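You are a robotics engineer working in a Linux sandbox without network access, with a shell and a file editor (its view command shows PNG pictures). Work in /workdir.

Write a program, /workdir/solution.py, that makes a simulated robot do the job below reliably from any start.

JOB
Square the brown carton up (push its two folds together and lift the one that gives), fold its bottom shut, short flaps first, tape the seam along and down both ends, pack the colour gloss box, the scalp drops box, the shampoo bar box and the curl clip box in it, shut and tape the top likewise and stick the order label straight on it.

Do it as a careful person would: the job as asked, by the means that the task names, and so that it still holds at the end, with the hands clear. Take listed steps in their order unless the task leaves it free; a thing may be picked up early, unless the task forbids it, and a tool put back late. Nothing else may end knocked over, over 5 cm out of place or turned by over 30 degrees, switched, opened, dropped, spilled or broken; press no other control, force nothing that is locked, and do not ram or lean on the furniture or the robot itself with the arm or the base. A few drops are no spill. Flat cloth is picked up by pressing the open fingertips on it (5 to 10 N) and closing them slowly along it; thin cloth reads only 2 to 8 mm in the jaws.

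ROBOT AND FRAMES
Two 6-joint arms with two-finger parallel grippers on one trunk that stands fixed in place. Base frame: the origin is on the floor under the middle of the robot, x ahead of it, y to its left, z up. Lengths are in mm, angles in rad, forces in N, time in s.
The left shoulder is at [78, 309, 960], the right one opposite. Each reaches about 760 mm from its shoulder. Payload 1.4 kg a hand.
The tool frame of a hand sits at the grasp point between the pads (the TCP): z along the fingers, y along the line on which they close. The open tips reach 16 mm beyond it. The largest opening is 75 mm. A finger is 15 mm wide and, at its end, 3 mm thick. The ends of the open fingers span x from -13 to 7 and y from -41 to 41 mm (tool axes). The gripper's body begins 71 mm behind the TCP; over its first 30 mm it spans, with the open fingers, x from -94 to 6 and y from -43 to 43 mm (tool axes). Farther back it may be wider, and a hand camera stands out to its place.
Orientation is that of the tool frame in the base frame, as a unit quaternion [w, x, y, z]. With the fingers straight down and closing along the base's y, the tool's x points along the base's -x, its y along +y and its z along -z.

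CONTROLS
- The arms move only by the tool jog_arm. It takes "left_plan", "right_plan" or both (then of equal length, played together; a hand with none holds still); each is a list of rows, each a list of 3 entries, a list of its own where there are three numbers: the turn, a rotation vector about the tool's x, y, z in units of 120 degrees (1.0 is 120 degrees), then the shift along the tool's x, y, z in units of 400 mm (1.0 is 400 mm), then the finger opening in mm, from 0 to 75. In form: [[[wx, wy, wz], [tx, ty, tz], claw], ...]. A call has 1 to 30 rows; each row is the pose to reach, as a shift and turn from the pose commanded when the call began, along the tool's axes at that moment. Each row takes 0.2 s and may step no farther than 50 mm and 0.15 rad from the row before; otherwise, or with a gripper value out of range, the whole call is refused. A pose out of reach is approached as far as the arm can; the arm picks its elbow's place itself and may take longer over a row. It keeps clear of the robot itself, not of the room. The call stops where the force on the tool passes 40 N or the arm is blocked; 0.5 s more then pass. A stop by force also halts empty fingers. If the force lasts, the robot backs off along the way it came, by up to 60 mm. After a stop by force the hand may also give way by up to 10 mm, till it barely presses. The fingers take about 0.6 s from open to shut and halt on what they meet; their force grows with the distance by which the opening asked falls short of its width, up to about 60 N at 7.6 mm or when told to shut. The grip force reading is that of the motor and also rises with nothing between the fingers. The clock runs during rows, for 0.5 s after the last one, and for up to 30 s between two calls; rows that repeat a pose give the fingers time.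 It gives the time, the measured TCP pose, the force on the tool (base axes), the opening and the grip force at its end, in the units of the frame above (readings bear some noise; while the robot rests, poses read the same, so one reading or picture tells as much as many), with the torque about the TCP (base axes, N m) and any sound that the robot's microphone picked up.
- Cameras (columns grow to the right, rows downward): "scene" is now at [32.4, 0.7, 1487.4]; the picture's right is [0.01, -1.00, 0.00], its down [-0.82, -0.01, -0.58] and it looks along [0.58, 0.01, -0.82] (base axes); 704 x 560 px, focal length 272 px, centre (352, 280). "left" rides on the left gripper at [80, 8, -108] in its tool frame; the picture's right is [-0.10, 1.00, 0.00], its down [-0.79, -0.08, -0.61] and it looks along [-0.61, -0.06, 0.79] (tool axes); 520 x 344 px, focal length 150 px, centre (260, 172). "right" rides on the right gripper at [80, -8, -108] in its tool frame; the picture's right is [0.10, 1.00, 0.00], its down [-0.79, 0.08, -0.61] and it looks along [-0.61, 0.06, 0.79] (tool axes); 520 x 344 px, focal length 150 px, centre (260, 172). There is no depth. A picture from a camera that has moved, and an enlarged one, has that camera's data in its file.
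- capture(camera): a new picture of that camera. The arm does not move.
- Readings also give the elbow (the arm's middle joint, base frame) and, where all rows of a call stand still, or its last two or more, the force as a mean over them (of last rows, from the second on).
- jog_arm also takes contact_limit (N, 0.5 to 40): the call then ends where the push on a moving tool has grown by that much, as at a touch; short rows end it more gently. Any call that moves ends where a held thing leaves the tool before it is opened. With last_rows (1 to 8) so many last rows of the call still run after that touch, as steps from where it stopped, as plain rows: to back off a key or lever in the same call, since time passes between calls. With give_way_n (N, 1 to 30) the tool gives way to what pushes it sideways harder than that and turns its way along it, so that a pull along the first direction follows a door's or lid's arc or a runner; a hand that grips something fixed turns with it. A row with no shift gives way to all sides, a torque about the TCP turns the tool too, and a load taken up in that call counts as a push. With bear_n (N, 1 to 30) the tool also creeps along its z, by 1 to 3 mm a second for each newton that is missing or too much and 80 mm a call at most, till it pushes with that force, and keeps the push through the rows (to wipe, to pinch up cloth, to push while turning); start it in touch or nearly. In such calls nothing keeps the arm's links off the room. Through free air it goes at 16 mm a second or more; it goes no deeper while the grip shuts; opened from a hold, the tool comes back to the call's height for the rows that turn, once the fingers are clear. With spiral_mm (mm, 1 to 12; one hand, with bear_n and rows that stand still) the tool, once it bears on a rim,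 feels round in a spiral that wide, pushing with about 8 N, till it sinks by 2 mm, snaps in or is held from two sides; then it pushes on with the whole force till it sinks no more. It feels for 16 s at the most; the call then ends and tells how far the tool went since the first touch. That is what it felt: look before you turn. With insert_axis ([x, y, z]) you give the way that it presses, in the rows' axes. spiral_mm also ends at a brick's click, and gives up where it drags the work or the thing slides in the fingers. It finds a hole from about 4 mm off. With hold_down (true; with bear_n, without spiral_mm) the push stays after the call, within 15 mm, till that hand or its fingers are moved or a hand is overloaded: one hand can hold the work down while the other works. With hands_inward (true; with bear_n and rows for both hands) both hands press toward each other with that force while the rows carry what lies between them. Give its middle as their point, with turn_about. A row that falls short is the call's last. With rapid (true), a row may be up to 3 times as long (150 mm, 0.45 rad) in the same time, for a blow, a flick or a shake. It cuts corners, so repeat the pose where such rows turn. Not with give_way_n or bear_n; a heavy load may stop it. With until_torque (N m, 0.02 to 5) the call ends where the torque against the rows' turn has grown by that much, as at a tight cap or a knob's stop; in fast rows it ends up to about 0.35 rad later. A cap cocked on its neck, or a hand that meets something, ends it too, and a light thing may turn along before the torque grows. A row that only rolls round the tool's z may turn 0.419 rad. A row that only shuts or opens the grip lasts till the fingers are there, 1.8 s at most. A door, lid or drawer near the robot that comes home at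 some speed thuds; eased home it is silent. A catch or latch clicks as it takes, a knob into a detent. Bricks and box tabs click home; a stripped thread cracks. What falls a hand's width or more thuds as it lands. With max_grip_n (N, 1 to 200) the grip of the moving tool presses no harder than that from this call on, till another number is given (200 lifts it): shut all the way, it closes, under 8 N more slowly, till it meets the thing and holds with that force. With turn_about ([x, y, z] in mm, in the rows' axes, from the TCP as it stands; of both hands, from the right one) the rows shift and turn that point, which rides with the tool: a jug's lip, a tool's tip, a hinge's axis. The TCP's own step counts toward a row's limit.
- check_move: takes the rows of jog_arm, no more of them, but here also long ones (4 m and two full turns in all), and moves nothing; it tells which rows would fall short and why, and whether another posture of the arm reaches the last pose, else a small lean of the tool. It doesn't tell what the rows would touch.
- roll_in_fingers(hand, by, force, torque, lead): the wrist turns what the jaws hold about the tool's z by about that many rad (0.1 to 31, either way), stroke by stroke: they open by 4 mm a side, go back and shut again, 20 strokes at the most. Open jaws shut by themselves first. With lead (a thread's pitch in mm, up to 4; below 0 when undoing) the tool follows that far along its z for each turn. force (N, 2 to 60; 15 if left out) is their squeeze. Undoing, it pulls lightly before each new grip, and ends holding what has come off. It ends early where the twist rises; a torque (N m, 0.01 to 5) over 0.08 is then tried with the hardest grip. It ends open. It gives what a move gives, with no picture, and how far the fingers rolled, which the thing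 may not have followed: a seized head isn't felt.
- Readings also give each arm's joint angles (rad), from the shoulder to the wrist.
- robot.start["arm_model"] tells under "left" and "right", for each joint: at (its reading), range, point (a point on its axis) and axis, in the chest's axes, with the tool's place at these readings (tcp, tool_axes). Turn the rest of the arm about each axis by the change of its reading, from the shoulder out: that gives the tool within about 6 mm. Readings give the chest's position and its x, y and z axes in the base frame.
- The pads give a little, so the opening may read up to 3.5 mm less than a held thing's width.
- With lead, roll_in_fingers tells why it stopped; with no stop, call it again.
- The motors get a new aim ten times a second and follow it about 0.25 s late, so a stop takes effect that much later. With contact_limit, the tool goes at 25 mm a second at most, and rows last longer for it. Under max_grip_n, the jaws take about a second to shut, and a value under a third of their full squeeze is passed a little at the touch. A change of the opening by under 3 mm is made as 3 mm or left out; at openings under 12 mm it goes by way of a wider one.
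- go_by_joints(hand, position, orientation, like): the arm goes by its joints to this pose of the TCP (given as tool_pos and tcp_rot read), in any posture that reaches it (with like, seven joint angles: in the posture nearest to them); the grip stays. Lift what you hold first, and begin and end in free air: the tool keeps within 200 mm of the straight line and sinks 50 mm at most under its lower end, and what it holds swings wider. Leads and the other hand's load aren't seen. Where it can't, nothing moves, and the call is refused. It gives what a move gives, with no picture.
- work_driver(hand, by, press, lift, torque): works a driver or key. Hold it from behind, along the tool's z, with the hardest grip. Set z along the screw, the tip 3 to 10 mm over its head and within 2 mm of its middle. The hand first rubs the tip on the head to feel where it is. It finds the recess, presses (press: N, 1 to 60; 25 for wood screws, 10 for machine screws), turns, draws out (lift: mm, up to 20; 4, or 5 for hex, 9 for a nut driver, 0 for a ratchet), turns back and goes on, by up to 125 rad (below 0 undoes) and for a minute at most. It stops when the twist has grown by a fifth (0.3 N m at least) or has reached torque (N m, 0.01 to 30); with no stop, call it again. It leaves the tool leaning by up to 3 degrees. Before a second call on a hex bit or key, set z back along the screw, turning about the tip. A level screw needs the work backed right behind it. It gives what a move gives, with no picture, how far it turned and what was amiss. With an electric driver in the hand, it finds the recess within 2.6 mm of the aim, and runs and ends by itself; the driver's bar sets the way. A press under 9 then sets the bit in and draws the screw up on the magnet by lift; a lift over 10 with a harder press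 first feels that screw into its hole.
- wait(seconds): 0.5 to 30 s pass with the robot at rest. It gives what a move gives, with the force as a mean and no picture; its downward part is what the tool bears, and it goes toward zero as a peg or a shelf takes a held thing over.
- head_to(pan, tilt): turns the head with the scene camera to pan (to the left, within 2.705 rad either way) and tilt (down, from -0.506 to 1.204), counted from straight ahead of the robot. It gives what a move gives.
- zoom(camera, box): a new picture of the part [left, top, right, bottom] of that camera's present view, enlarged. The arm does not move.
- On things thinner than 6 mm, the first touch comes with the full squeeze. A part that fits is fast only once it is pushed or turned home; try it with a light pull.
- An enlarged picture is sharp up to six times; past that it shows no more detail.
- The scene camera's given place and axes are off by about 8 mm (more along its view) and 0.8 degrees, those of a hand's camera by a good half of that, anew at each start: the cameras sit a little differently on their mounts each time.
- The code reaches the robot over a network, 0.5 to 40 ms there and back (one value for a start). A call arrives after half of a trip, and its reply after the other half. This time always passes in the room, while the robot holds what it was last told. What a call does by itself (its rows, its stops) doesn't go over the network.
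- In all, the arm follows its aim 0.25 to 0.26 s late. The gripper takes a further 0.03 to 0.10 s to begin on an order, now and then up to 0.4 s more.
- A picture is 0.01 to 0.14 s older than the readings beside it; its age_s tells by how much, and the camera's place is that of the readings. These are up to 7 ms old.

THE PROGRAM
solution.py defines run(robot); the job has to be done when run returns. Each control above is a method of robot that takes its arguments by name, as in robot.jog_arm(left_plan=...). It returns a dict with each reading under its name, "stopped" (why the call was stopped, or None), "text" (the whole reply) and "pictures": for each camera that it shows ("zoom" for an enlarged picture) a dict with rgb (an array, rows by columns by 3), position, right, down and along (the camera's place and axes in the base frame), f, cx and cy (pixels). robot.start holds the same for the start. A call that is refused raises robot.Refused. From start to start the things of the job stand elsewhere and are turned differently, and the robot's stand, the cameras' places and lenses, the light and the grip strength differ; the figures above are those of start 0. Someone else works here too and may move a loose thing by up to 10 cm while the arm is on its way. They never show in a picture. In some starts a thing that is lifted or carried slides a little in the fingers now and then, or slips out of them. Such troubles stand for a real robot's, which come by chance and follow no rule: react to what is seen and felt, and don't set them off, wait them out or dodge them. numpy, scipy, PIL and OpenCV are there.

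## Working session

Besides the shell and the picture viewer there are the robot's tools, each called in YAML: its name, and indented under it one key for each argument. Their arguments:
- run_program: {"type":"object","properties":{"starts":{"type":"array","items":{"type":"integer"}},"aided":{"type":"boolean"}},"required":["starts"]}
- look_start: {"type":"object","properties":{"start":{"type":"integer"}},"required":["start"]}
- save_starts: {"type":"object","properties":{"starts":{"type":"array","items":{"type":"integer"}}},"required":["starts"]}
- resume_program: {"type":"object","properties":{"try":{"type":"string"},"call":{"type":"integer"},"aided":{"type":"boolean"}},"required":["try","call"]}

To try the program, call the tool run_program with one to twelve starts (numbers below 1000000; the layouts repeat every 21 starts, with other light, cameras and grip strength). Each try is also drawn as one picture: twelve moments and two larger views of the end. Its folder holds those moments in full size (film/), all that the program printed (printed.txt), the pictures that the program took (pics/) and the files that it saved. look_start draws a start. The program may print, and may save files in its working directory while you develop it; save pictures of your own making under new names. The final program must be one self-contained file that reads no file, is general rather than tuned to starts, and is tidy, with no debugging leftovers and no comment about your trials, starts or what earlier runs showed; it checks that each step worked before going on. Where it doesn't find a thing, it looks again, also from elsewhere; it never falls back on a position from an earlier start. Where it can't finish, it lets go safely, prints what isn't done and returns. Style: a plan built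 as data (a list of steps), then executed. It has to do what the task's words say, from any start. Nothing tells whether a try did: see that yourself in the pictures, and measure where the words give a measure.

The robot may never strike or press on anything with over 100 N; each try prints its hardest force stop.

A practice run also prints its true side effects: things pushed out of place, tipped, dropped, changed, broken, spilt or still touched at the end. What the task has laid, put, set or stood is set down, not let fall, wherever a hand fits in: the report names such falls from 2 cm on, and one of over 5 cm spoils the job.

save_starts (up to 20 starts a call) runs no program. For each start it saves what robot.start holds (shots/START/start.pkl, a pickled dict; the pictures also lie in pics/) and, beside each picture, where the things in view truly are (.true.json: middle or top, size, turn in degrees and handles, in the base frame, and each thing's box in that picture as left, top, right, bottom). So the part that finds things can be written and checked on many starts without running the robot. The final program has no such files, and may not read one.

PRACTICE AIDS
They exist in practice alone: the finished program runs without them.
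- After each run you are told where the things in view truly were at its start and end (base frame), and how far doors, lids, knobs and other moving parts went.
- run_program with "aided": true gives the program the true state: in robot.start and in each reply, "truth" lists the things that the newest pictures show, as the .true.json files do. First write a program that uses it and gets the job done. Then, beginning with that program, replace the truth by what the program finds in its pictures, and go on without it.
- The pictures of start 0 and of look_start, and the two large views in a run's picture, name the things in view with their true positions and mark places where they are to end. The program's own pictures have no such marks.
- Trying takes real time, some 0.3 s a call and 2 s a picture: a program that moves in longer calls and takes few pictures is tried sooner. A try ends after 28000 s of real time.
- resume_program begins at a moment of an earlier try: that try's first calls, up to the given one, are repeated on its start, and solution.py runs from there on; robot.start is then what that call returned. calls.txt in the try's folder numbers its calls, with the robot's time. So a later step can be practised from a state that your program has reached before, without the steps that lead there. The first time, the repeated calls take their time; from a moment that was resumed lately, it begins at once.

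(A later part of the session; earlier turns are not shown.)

```bash
cd /workdir; wc -l src/*.py; ls runs | tail -12
```

```text
   187 src/10_geometry.py
   456 src/20_arms.py
    94 src/30_things.py
   208 src/40_eyes.py
   241 src/45_fit.py
   234 src/60_job.py
    71 src/62_survey.py
   245 src/64_carry.py
   276 src/70_carton.py
   183 src/72_flaps.py
   122 src/74_tape.py
    33 src/76_pack.py
   140 src/78_label.py
    73 src/80_plan.py
  2563 total
084_start12
085_start12
086_start13
086_start2
086_start6
086_start8
087_start0
087_start1
087_start13
087_start2
087_start6
087_start8
```

```bash
cd /workdir; cat src/10_geometry.py src/20_arms.py
```

```text
"""Makes up a flat carton, packs four boxes in it, tapes it shut and labels it.

Lengths are in mm, forces in N, and angles in degrees except those of the joints.
"""
from contextlib import suppress
from dataclasses import dataclass, field, replace
from functools import cached_property, lru_cache
from itertools import combinations, product

import cv2
import numpy as np
from scipy import ndimage, optimize, sparse
from scipy.spatial.transform import Rotation

# ---------------------------------------------------------------- geometry

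EX, EY, EZ = np.eye(3)
ZERO = np.zeros(3)


class Failed(Exception):
    """A step did not come out as it should."""


def vec(*values):
    return np.array(values, float)


def grid(*ranges):
    return [vec(*values) for values in product(*(np.arange(*limits) for limits in ranges))]


def norm(v):
    return float(np.linalg.norm(v))


def unit(v):
    return np.asarray(v, float) / norm(v)


def sin(degrees):
    return np.sin(np.radians(degrees))


def cos(degrees):
    return np.cos(np.radians(degrees))


def heading(degrees):
    return vec(cos(degrees), sin(degrees), 0)


def azimuth(v):
    return float(np.degrees(np.arctan2(v[1], v[0])))


def wrap(degrees, period=360):
    return (degrees + period / 2) % period - period / 2


def level(v):
    return vec(v[0], v[1], 0)


def rot(axis, degrees):
    return Rotation.from_rotvec(unit(axis) * np.radians(degrees)).as_matrix()


def rotvec(R):
    return Rotation.from_matrix(R).as_rotvec()


def turned(v):
    return Rotation.from_rotvec(v).as_matrix()


def frame(z, x=None, y=None):
    """Axes with the given z, and x or y as near to the given one as can be."""
    z = unit(z)
    if x is None:
        x = np.cross(y, z)
    x = unit(x - z * (z @ x))
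    return np.column_stack([x, np.cross(z, x), z])


@dataclass
class Solid:
    """A box in space: its middle, its axes as columns, and its size along them."""
    centre: np.ndarray
    axes: np.ndarray
    size: np.ndarray

    def at(self, x, y, z):
        return self.centre + self.axes @ vec(x, y, z)

    @property
    def yaw(self):
        return azimuth(self.axes[:, 0])

    def bears(self, part):
        """A solid given in this one's axes, as it is in space."""
        return replace(part, centre=self.at(*part.centre), axes=self.axes @ part.axes)

    def local(self, other):
        """A solid as it is in this one's axes."""
        return replace(other, centre=(other.centre - self.centre) @ self.axes, axes=self.axes.T @ other.axes)

    def moved(self, shift, twist=0.0):
        return replace(self, centre=self.centre + shift, axes=rot(EZ, twist) @ self.axes)

    def corners(self):
        return self.centre + np.array(list(product((-0.5, 0.5), repeat=3))) * self.size @ self.axes.T

    def edges(self, eye=None):
        """The two ends of each edge, in its own axes."""
        corners = np.array(list(product((-0.5, 0.5), repeat=3))) * self.size
        return np.array([(corners[i], corners[i | bit]) for bit in (4, 2, 1) for i in range(8) if not i & bit])

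    def slabs(self):
        """The normals of its pairs of faces, and their distances from the middle."""
        return self.axes.T, self.size / 2

    def outline(self):
        """Points along the edges, as spheres of no size."""
        points = np.concatenate([np.linspace(a, b, int(norm(b - a) / 20) + 2) for a, b in Solid.edges(self)])
        return np.column_stack([self.centre + points @ self.axes.T, np.zeros(len(points))])

    def hides(self, eye, points):
        normals, halves = self.slabs()
        start, run = normals @ (eye - self.centre), (points - eye) @ normals.T + 1e-9
        crossings = np.sort([(side * np.maximum(halves - 0.3, 0) - start) / run for side in (-1, 1)], axis=0)
        return crossings[0].max(1).clip(0) < crossings[1].min(1).clip(None, 1)


class Drum(Solid):
    """A cylinder along its z."""

    def edges(self, eye=EX):
        """Its rims, and its two flanks as they show from the eye."""
        local, (radius, _, half) = (eye - self.centre) @ self.axes, self.size / 2
        spread = np.degrees(np.arccos(min(radius / max(norm(local[:2]), 1), 1)))
        flanks = [[radius * heading(azimuth(local) + side * spread) + z * EZ for z in (-half, half)] for side in (-1, 1)]
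        return np.array(flanks + [[radius * heading(a + b) + z * EZ for b in (-6, 6)] for a in range(0, 360, 12) for z in (-half, half)])

    def slabs(self):
        normals = np.array([EZ] + [heading(a) for a in range(0, 180, 20)])
        return normals @ self.axes.T, np.r_[self.size[2], np.full(9, 0.98 * self.size[0])] / 2


def place_of(thing):
    return vec(*thing.centre[:2], thing.yaw)


def standing(x, y, floor, yaw, size):
    return Solid(vec(x, y, floor + size[2] / 2), rot(EZ, yaw), vec(*size))


def gaps(spheres, solids):
    """Distance of each sphere (x, y, z, radius) from the nearest of the solids."""
    centres, axes, sizes = (np.array([getattr(s, k) for s in solids]) for k in ("centre", "axes", "size"))
    d = np.abs((spheres[None, :, :3] - centres[:, None]) @ axes) - sizes[:, None] / 2
    return (np.linalg.norm(np.maximum(d, 0), axis=2) + np.minimum(d.max(2), 0)).min(0) - spheres[:, 3]


def clearance(solids, others):
    return float(gaps(np.vstack([solid.outline() for solid in solids]), others).min())


def best_of(options, checks, enough=np.inf):
    """The best of some (cost, option) pairs, and its ease: the least that its checks give, 1 at most. An option is worth its ease less its cost.

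    The checks are drawn one by one, and no more of them once the option cannot win; the first option that is easy enough ends the search.
    """
    best, easy, worth = None, -np.inf, -np.inf
    for cost, option in sorted(options, key=lambda pair: pair[0]):
        if 1 - cost <= worth or easy >= enough:
            break
        ease = 1.0
        for value in checks(option):
            ease = min(ease, value)
            if ease - cost <= worth:
                break
        else:
            best, easy, worth = option, ease, ease - cost
    return best, easy


# ---------------------------------------------------------------- the arms

SIDE = {"left": 1, "right": -1}
OTHER = {"left": "right", "right": "left"}
DOWN = np.diag([-1.0, 1.0, -1.0])
LOW = vec(-2.583, -1.536, 0.30, -1.536, 0.035, -2.059)
HIGH = vec(3.019, 2.059, 3.054, 1.536, 3.107, 2.059)
STIFFNESS = vec(80, 80, 80, 10, 10, 10)
FRICTION = np.radians([0.42, 1.3, 1.3, 1.4, 1.0, 0.7])
SAG = np.radians([0.04, 0.06, 0.06, 0.5, 0.9, 0.9])
UPPER_ARM, FOREARM, FOREARM_RISE = 264.0, np.hypot(245, 60), np.arctan2(60, 245)
TIP = 16.0
OPEN = 75.0


def shoulder_of(hand):
    return vec(60, 300 * SIDE[hand], 960)


def inverse(hand, p, R):
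    """Joint angles for a tool pose; beyond reach the elbow's angle comes out under its limit."""
    s = SIDE[hand]
    z = R[:, 2]
    w = p - 166.3 * z - 44 * R[:, 0] - shoulder_of(hand)
    yaw = np.arctan2(w[1], w[0])
    out, across = vec(np.cos(yaw), np.sin(yaw), 0), vec(-np.sin(yaw), np.cos(yaw), 0)
    pitch = np.arctan2(-z[2], z @ out)
    r, h = np.hypot(w[0], w[1]) - 20 - 74 * np.cos(pitch), w[2] + 74 * np.sin(pitch)
    span = np.hypot(r, h)
    shoulder = np.arctan2(r, h) - np.arccos(np.clip((UPPER_ARM**2 + span**2 - FOREARM**2) / (2 * UPPER_ARM * span), -1, 1))
    fore = FOREARM_RISE - np.arctan2(h - UPPER_ARM * np.cos(shoulder), r - UPPER_ARM * np.sin(shoulder))
    elbow = fore - shoulder + np.pi / 2 - max(0.0, span - UPPER_ARM - FOREARM) / 100
    x0 = -np.sin(pitch) * out - np.cos(pitch) * EZ
    roll = np.arctan2(-R[:, 1] @ x0, R[:, 0] @ x0)
    return vec(-s * yaw, shoulder, elbow, pitch - fore, np.pi / 2 + s * np.arcsin(np.clip(z @ across, -1, 1)), -s * roll)


def turn_about(axis, angle):
    R, i, j = np.eye(3), (axis + 1) % 3, (axis + 2) % 3
    R[i, i] = R[j, j] = np.cos(angle)
    R[j, i] = np.sin(angle)
    R[i, j] = -R[j, i]
    return R


def chain(hand, q):
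    """Tool position and axes, and a point on and the direction of each joint's axis."""
    s = SIDE[hand]
    R0 = turn_about(2, -s * q[0])
    R1 = R0 @ turn_about(1, q[1])
    R2 = R1 @ turn_about(1, q[2] - np.pi / 2)
    R3 = R2 @ turn_about(1, q[3])
    R4 = R3 @ turn_about(2, s * (q[4] - np.pi / 2))
    R5 = R4 @ turn_about(0, -s * q[5])
    base = shoulder_of(hand)
    shoulder = base + 20 * R0[:, 0]
    elbow = shoulder + UPPER_ARM * R1[:, 2]
    wrist = elbow + R2 @ vec(245, 0, 60)
    hub = wrist + 74 * R3[:, 0]
    tcp = hub + R5 @ vec(166.3, 0, -44)
    axes = np.array([-s * EZ, R0[:, 1], R0[:, 1], R0[:, 1], s * R3[:, 2], -s * R4[:, 0]])
    return tcp, np.column_stack([-R5[:, 2], R5[:, 1], R5[:, 0]]), np.array([base, shoulder, elbow, wrist, hub, hub]), axes


def jacobian(hand, q):
    tcp, _, points, axes = chain(hand, q)
    return np.vstack([np.cross(axes, tcp - points).T / 1000, axes.T])


def droop(hand, q):
    """How far the gears, behind the readings, give way to the arm's own weight."""
    tcp, R, points, axes = chain(hand, q)
    centres = [*(points[1:4] + points[2:5]) / 2, tcp + R @ vec(-40, 0, -110)]
    torque = np.zeros(6)
    for centre, weight, joints in zip(centres, (12.8, 9.8, 4.4, 7.4), (2, 3, 4, 6)):
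        torque[:joints] += (axes * np.cross((centre - points) / 1000, -weight * EZ)).sum(1)[:joints]
    return SAG * torque


@dataclass
class Way:
    """A waypoint: TCP position, tool axes, opening, and the force and torque to exert there. None keeps the last."""
    p: np.ndarray = None
    R: np.ndarray = None
    grip: float = None
    force: np.ndarray = None
    torque: np.ndarray = None

    def after(self, last):
        return replace(last, **{k: v for k, v in vars(self).items() if v is not None})

    def toward(self, other, f):
        R = self.R @ Rotation.from_rotvec(rotvec(self.R.T @ other.R) * f).as_matrix()
        return Way(self.p + f * (other.p - self.p), R, other.grip,
                   self.force + f * (other.force - self.force), self.torque + f * (other.torque - self.torque))

    def moved(self, shift, force=None):
        return replace(self, p=self.p + shift, force=self.force if force is None else force)

    @property
    def tip(self):
        return self.p + TIP * self.R[:, 2]


def tip_at(point, R, grip=0.0, force=ZERO):
    return Way(point - TIP * R[:, 2], R, grip, force, np.cross(TIP * R[:, 2], force) / 1000)


def touching(point, way, R, push=0.0):
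    """The shut fingertips' foremost corner on a face, pushing this way into it; a push under 0 is a gap of so many mm."""
    corner = vec(-2.5, 0, 0) + vec(6.5, 3, 0) * np.clip(5 * way @ R, -1, 1)
    return tip_at(point - R @ corner - max(-push, 0) * way, R, force=max(push, 0) * way)


@dataclass
class Load:
    """What a hand holds, in tool axes: its weight, its centre of mass and spheres that wrap it."""
    weight: float = 0.0
    centre: np.ndarray = field(default_factory=lambda: ZERO)
    spheres: np.ndarray = field(default_factory=lambda: np.empty((0, 4)))


@lru_cache(maxsize=None)
def hand_spheres(hand, grip):
    """Spheres that wrap the fingers (from the tips on), the gripper and its camera, in tool axes."""
    finger = [(-3, 2, 11, 6), (-3, 3, 0, 8), (-5, 5, -15, 10), (-6, 7, -34, 12), (-24, 7, -38, 11), (-8, 11, -56, 15), (-34, 11, -58, 15), (-60, 9, -63, 12)]
    fingers = [(x, s * (grip / 2 + y), z, r) for x, y, z, r in finger for s in (1, -1)]
    body = [(x, y, -88, 22) for x in (-76, -44, -12) for y in (-26, 0, 26)]
    motor = [(-44, 0, -125, 36), (-44, 0, -166, 40)]
    camera = [(80, 8 * SIDE[hand], -108, 20), (52, 4 * SIDE[hand], -112, 14), (22, 0, -112, 16)]
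    return np.array(fingers + body + motor + camera, float)


class Arm:
    """One arm's true state, and what its soft joints must be told to get where they should be.

    Apart from what they sag, its true joint angles lie by zero off their readings, and the whole arm by shift off its drawing.
    """

    def __init__(self, hand, reading):
        self.hand, self.zero, self.shift = hand, np.zeros(6), ZERO
        self.sense = np.zeros(6, int)
        self.load = Load()
        self.goal = Way(None, DOWN, OPEN, ZERO, ZERO)
        self.read(reading)
        self.command = self.reading.copy()
        self.relax()

    def relax(self):
        """Aim at where the tool is, with no push, and forget what was learnt about friction."""
        self.goal = Way(self.p, self.R, self.goal.grip, ZERO, ZERO)
        self.band = np.array([-FRICTION, FRICTION])

    def read(self, reading):
        self.reading = np.delete(reading[self.hand + "_joint angles"], 2)
        self.width = reading[self.hand + "_width"]
        q = self.reading + self.zero
        self.q = q + droop(self.hand, q) - SAG * self.effort(self.goal, q)
        self.p, self.R = self.pose(self.q)

    def pose(self, q):
        p, R = chain(self.hand, q)[:2]
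        return p + self.shift, R

    def solve(self, way):
        return inverse(self.hand, way.p - self.shift, way.R)

    def within(self, q, room):
        return np.clip(q, LOW + self.zero + room, HIGH + self.zero - room)

    def margin(self, way):
        """How far the joint nearest to a limit is from it at this waypoint."""
        q = self.solve(way) - self.zero
        return float(min((q - LOW).min(), (HIGH - q).min()))

    @property
    def tip(self):
        return self.p + TIP * self.R[:, 2]

    @property
    def tool(self):
        return Solid(self.p, self.R, ZERO)

    def spheres(self, q, grip, loaded=True):
        tcp, R, (_, shoulder, elbow, wrist, hub, _), axes = chain(self.hand, q)
        local = np.vstack([hand_spheres(self.hand, round(grip)), (self.load if loaded else Load()).spheres])
        motor = [(*(wrist + f * (hub - wrist) + 65 * SIDE[self.hand] * axes[4]), 45) for f in (1.15, 0.55)]
        forearm = [(*(wrist + f * (elbow - wrist)), r) for f, r in ((0, 54), (0.25, 46), (0.5, 48), (0.75, 58), (1, 58))]
        upper_arm = [(*(elbow + f * (shoulder - elbow)), 55) for f in (0.25, 0.5)]
        return np.vstack([np.column_stack([tcp + local[:, :3] @ R.T, local[:, 3]]), motor, forearm, upper_arm]) + np.r_[self.shift, 0]

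    def spheres_at(self, way):
        return self.spheres(self.solve(way), way.grip)

    def effort(self, way, q):
        """The joints' torques that bear the load and exert the force wanted."""
        up = self.load.weight * EZ
        return jacobian(self.hand, q).T @ np.r_[way.force + up, way.torque + np.cross(way.R @ self.load.centre / 1000, up)]

    def lead(self, way, q):
        """By how much a command must differ from the true joint angles, were there no friction."""
        return self.effort(way, q) * (1 / STIFFNESS + SAG) - droop(self.hand, q) - self.zero

    def commands(self, ways):
        """Joint commands that lead the waypoints by what friction and force take."""
        at, out = self.q.copy(), []
        for way in ways:
            q = self.solve(way)
            moves = np.abs(q - at) > 0.0015
            self.sense = np.where(moves, np.sign(q - at), self.sense).astype(int)
            at = np.where(moves, q, at)
            friction = np.where(self.sense > 0, self.band[1], np.where(self.sense < 0, self.band[0], 0))
            out.append(np.clip(at + friction + self.lead(way, q), LOW + 0.015, HIGH - 0.015))
        return out

    def learn(self, before):
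        """After a move through free air: take the lag of each joint that slid as its friction."""
        lag = self.command - self.q - self.lead(self.goal, self.q)
        short = (self.solve(self.goal) - self.q) * self.sense > 0
        for j, sense in enumerate(self.sense):
            if sense and (short[j] or abs(self.q[j] - before[j]) > 0.003):
                self.band[int(sense > 0), j] = sense * np.clip(sense * lag[j], 0, 2.2 * FRICTION[j])

    def miss(self):
        return norm(self.p - self.goal.p), np.degrees(norm(rotvec(self.R.T @ self.goal.R)))


def apart(a, b):
    """The gap between two sets of spheres."""
    return float((np.linalg.norm(a[:, None, :3] - b[None, :, :3], axis=2) - a[:, None, 3] - b[None, :, 3]).min())


class Router:
    """Finds a way through free air for one arm, in joint space."""
    STRIDE = 0.06

    def __init__(self, arm, goal, solids, other=None):
        self.arm, self.solids, self.other = arm, solids, other
        self.clear = 28.0
        self.grips = {arm.goal.grip, goal.grip}
        self.start, self.end = arm.solve(arm.goal), arm.solve(goal)
        self.ends = [(s[:, :3], self.gaps(s)) for s in map(self.spheres, (self.start, self.end))]

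    def spheres(self, q):
        return np.vstack([self.arm.spheres(q, grip) for grip in self.grips])

    def gaps(self, spheres):
        gap = gaps(spheres, self.solids)
        if self.other is not None:
            between = np.linalg.norm(spheres[:, None, :3] - self.other[None, :, :3], axis=2) - self.other[None, :, 3]
            gap = np.minimum(gap, between.min(1) - spheres[:, 3])
        return gap

    def free(self, q):
        """Clear of everything; near either end of the way, by as little as the end itself is."""
        spheres = self.spheres(q)
        need = np.min([gap - 4 + 0.15 * np.linalg.norm(spheres[:, :3] - at, axis=1) for at, gap in self.ends], 0)
        return bool((self.gaps(spheres) >= np.minimum(need, self.clear)).all())

    def line(self, a, b):
        n = int(np.abs(b - a).max() / self.STRIDE) + 1
        return [a + (b - a) * k / n for k in range(1, n + 1)]

    def open(self, *nodes):
        return all(self.free(q) for a, b in zip(nodes, nodes[1:]) for q in self.line(a, b))

    def retreats(self, q):
        """Postures that lie a clear stretch up or back from this one."""
        p, R = self.arm.pose(q)
        shifts = [d * r for r in (50, 110, 180) for d in (EZ, -R[:, 2], unit(EZ - R[:, 2]))]
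        postures = (self.arm.within(self.arm.solve(Way(p + shift, R)), 0.1) for shift in shifts)
        return [q] + [r for r in postures if self.open(q, r)]

    def nodes(self):
        if self.open(self.start, self.end):
            return [self.start, self.end]
        firsts, lasts = self.retreats(self.start), self.retreats(self.end)

        def length(vias):
            return np.abs(np.diff([self.start, *vias, self.end], axis=0)).max(1).sum()

        for vias in sorted(product(firsts, lasts), key=length)[:40]:
            if self.open(*vias):
                return [self.start, *vias, self.end]
        rng = np.random.default_rng(0)
        for spread in np.linspace(0.2, 1.0, 250):
            a, b = firsts[rng.integers(len(firsts))], lasts[rng.integers(len(lasts))]
            via = self.arm.within(a + rng.random() * (b - a) + spread * rng.normal(size=6) * vec(0.7, 0.6, 0.6, 0.8, 0.6, 0.4), 0.1)
            if self.free(via) and self.open(a, via, b):
                return [self.start, a, via, b, self.end]
        return None

    def path(self):
        nodes = self.nodes()
        if nodes is None:
            self.clear = 10.0
            nodes = self.nodes()
        return nodes and [q for a, b in zip(nodes, nodes[1:]) if norm(b - a) > 1e-6 for q in self.line(a, b)] + [self.end]


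class Body:
    """Moves the two arms."""

    def __init__(self, robot):
        self.robot = robot
        self.last = robot.start
        self.arms = {hand: Arm(hand, self.last) for hand in SIDE}
        self.left, self.right = self.arms["left"], self.arms["right"]

    def take(self, reply):
        self.last = reply
        for arm in self.arms.values():
            arm.read(reply)
        return reply

    def spheres(self):
        return np.vstack([arm.spheres(arm.q, arm.width, loaded=False) for arm in self.arms.values()])

    def wait(self, seconds):
        self.take(self.robot.wait(seconds=seconds))

    def play(self, rows, **options):
        """Send joint commands with openings, cut up to suit the limits of a row and of a call."""
        def told(h, q):
            return chain(h, q)[:2]

        poses = {h: [told(h, self.arms[h].command) + (None, self.arms[h].command)] for h in rows}
        for row in zip(*rows.values()):
            parts = 1
            for h, (q, _) in zip(rows, row):
                (p, R), (p0, R0) = told(h, q), poses[h][-1][:2]
                parts = max(parts, int(norm(p - p0) / 46) + 1, int(norm(rotvec(R0.T @ R)) / 0.14) + 1)
            for h, (q, grip) in zip(rows, row):
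                poses[h] += [told(h, part) + (grip, part) for part in np.linspace(poses[h][-1][3], q, parts + 1)[1:]]
        done, total = 0, len(poses[next(iter(rows))]) - 1
        while done < total:
            end = done + 1
            while end < min(done + 30, total) and all(np.trace(ps[done][1].T @ ps[end + 1][1]) > -0.5 for ps in poses.values()):
                end += 1
            plans = {}
            for h, ps in poses.items():
                p0, R0 = ps[done][:2]
                plans[h + "_plan"] = [[(rotvec(R0.T @ R) / np.radians(120)).tolist(), (R0.T @ (p - p0) / 400).tolist(), float(grip)]
                                      for p, R, grip, _ in ps[done + 1:end + 1]]
            if self.take(self.robot.jog_arm(**plans, **options))["stopped"]:
                for arm in self.arms.values():
                    arm.command = arm.reading.copy()
                return False
            for h, ps in poses.items():
                self.arms[h].command = ps[end][3]
            done = end
        return True

    def move(self, left=None, right=None, step=35, turn=7, hold=0, exact=0, **options):
        """Straight from waypoint to waypoint, by at most step and turn a row; with exact, set right at the end so many times."""
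        paths = {}
        for h, ways in (("left", left), ("right", right)):
            if ways is not None:
                paths[h] = [self.arms[h].goal]
                for way in ways if isinstance(ways, list) else [ways]:
                    paths[h].append(way.after(paths[h][-1]))
        fine = {h: [] for h in paths}
        for i in range(1, max(map(len, paths.values()))):
            legs = {h: (path[min(i - 1, len(path) - 1)], path[min(i, len(path) - 1)]) for h, path in paths.items()}
            n = max(int(max(norm(b.p - a.p) / step, np.degrees(norm(rotvec(a.R.T @ b.R))) / turn, norm(b.force - a.force) / 3) - 1e-6) + 1
                    for a, b in legs.values())
            for h, (a, b) in legs.items():
                fine[h] += [a.toward(b, k / n) for k in range(1, n + 1)]
        for _ in range(exact + 1):
            before, rows = {h: self.arms[h].q.copy() for h in fine}, {}
            for h, ways in fine.items():
                ways = ways + ways[-1:] * max(hold, 2 if exact else 0)
                rows[h] = list(zip(self.arms[h].commands(ways), (way.grip for way in ways)))
                self.arms[h].goal = ways[-1]
            if not self.play(rows, **options):
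                return False
            for h in fine:
                if exact and self.arms[h].miss()[0] < 20:
                    self.arms[h].learn(before[h])
            if all(off < 1.5 and turned < 0.7 for off, turned in (self.arms[h].miss() for h in fine)):
                break
            fine = {h: ways[-1:] for h, ways in fine.items()}
        return True

    def back_off(self, hand, solids):
        """Up and back from the work, whichever way keeps the hand clearest of it and of the other arm."""
        arm, other = self.arms[hand], self.arms[OTHER[hand]]

        def room(shift):
            ways = [arm.goal.moved(f * shift) for f in (0.15, 0.3, 0.5, 0.75, 1)]
            return sum(np.minimum(gaps(arm.spheres_at(way), solids), 10).sum() + min(apart(arm.spheres_at(way), other.spheres_at(other.goal)), 20)
                       + 200 * min(arm.margin(way), 0) for way in ways) + shift[2] / 10

        if gaps(arm.spheres_at(arm.goal), solids).min() < 15:
            ways = [way for way in map(unit, grid((-2, 3, 1), (-2, 3, 1), (1, 4, 2))) if way @ arm.R[:, 2] < 0]
            self.move(**{hand: arm.goal.moved(max((70 * way for way in ways), key=room))}, step=12)

    def follow(self, paths, goals, exact):
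        """Along paths in joint space, all ending together."""
        n = max(len(path) for path in paths.values()) * 2 // 3 + 1
        ways = {}
        for h, path in paths.items():
            ways[h] = [Way(*self.arms[h].pose(path[int(np.ceil(len(path) * k / n)) - 1]), goals[h].grip if 3 * k > n else None, ZERO, ZERO)
                       for k in range(1, n)] + [goals[h]]
        free = self.move(**ways, step=46, turn=8)
        for h in paths:
            self.remind(h)
        if not free or any(self.arms[h].miss()[0] > 30 for h in paths):
            raise Failed("an arm was held up on its way")
        if exact:
            self.move(**{h: Way() for h in paths}, exact=exact)

    def remind(self, hand):
        """Give the arm its command as a whole: a row that falls short leaves it aiming elsewhere."""
        q = self.arms[hand].command
        p, R = chain(hand, q)[:2]
        with suppress(self.robot.Refused):
            self.take(self.robot.go_by_joints(hand=hand, position=p.tolist(), like=np.insert(q, 2, 0).tolist(),
                                              orientation=np.roll(Rotation.from_matrix(R).as_quat(), 1).tolist()))

    def travel(self, solids, exact=0, **goals):
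        """Through free air, round the solids and round each other."""
        goals = {h: way.after(replace(self.arms[h].goal, force=ZERO, torque=ZERO)) for h, way in goals.items()}
        now = {h: arm.spheres_at(arm.goal) for h, arm in self.arms.items()}
        if len(goals) == 2:
            paths = {h: Router(self.arms[h], goals[h], solids).path() for h in goals}
            if all(paths.values()):
                spheres = [[self.arms[h].spheres(path[int(f * (len(path) - 1))], goals[h].grip) for h, path in paths.items()]
                           for f in np.linspace(0, 1, 25)]
                between = [apart(*pair) for pair in spheres]
                if min(between) >= min(35, between[0] - 2, between[-1] - 2):
                    return self.follow(paths, goals, exact)
        for order in (list(goals), list(goals)[::-1])[:len(goals)]:
            there, paths = dict(now), {}
            for h in order:
                paths[h] = Router(self.arms[h], goals[h], solids, there[OTHER[h]]).path()
                there[h] = self.arms[h].spheres_at(goals[h])
            if all(paths.values()):
                for h in order:
                    self.follow({h: paths[h]}, goals, exact)
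                return None
        raise Failed("no free way for the arm")

    def eases(self, hand, stations, snug=False):
        """How comfortably the arm takes these waypoints, each among its solids: 1 with room to spare, 0 at a limit or in touch.

        The fingertips may touch, and the rest of the fingers needs less room than the hand; in a snug place, hardly any.
        """
        arm = self.arms[hand]
        for way, _ in stations:
            yield arm.margin(way) / 0.3
        for way, solids in stations:
            gap = gaps(arm.spheres(arm.solve(way), way.grip, loaded=False), solids)
            yield min(gap[6:16].min() / 12 + 0.8 * snug, gap[16:].min() / 25)
```

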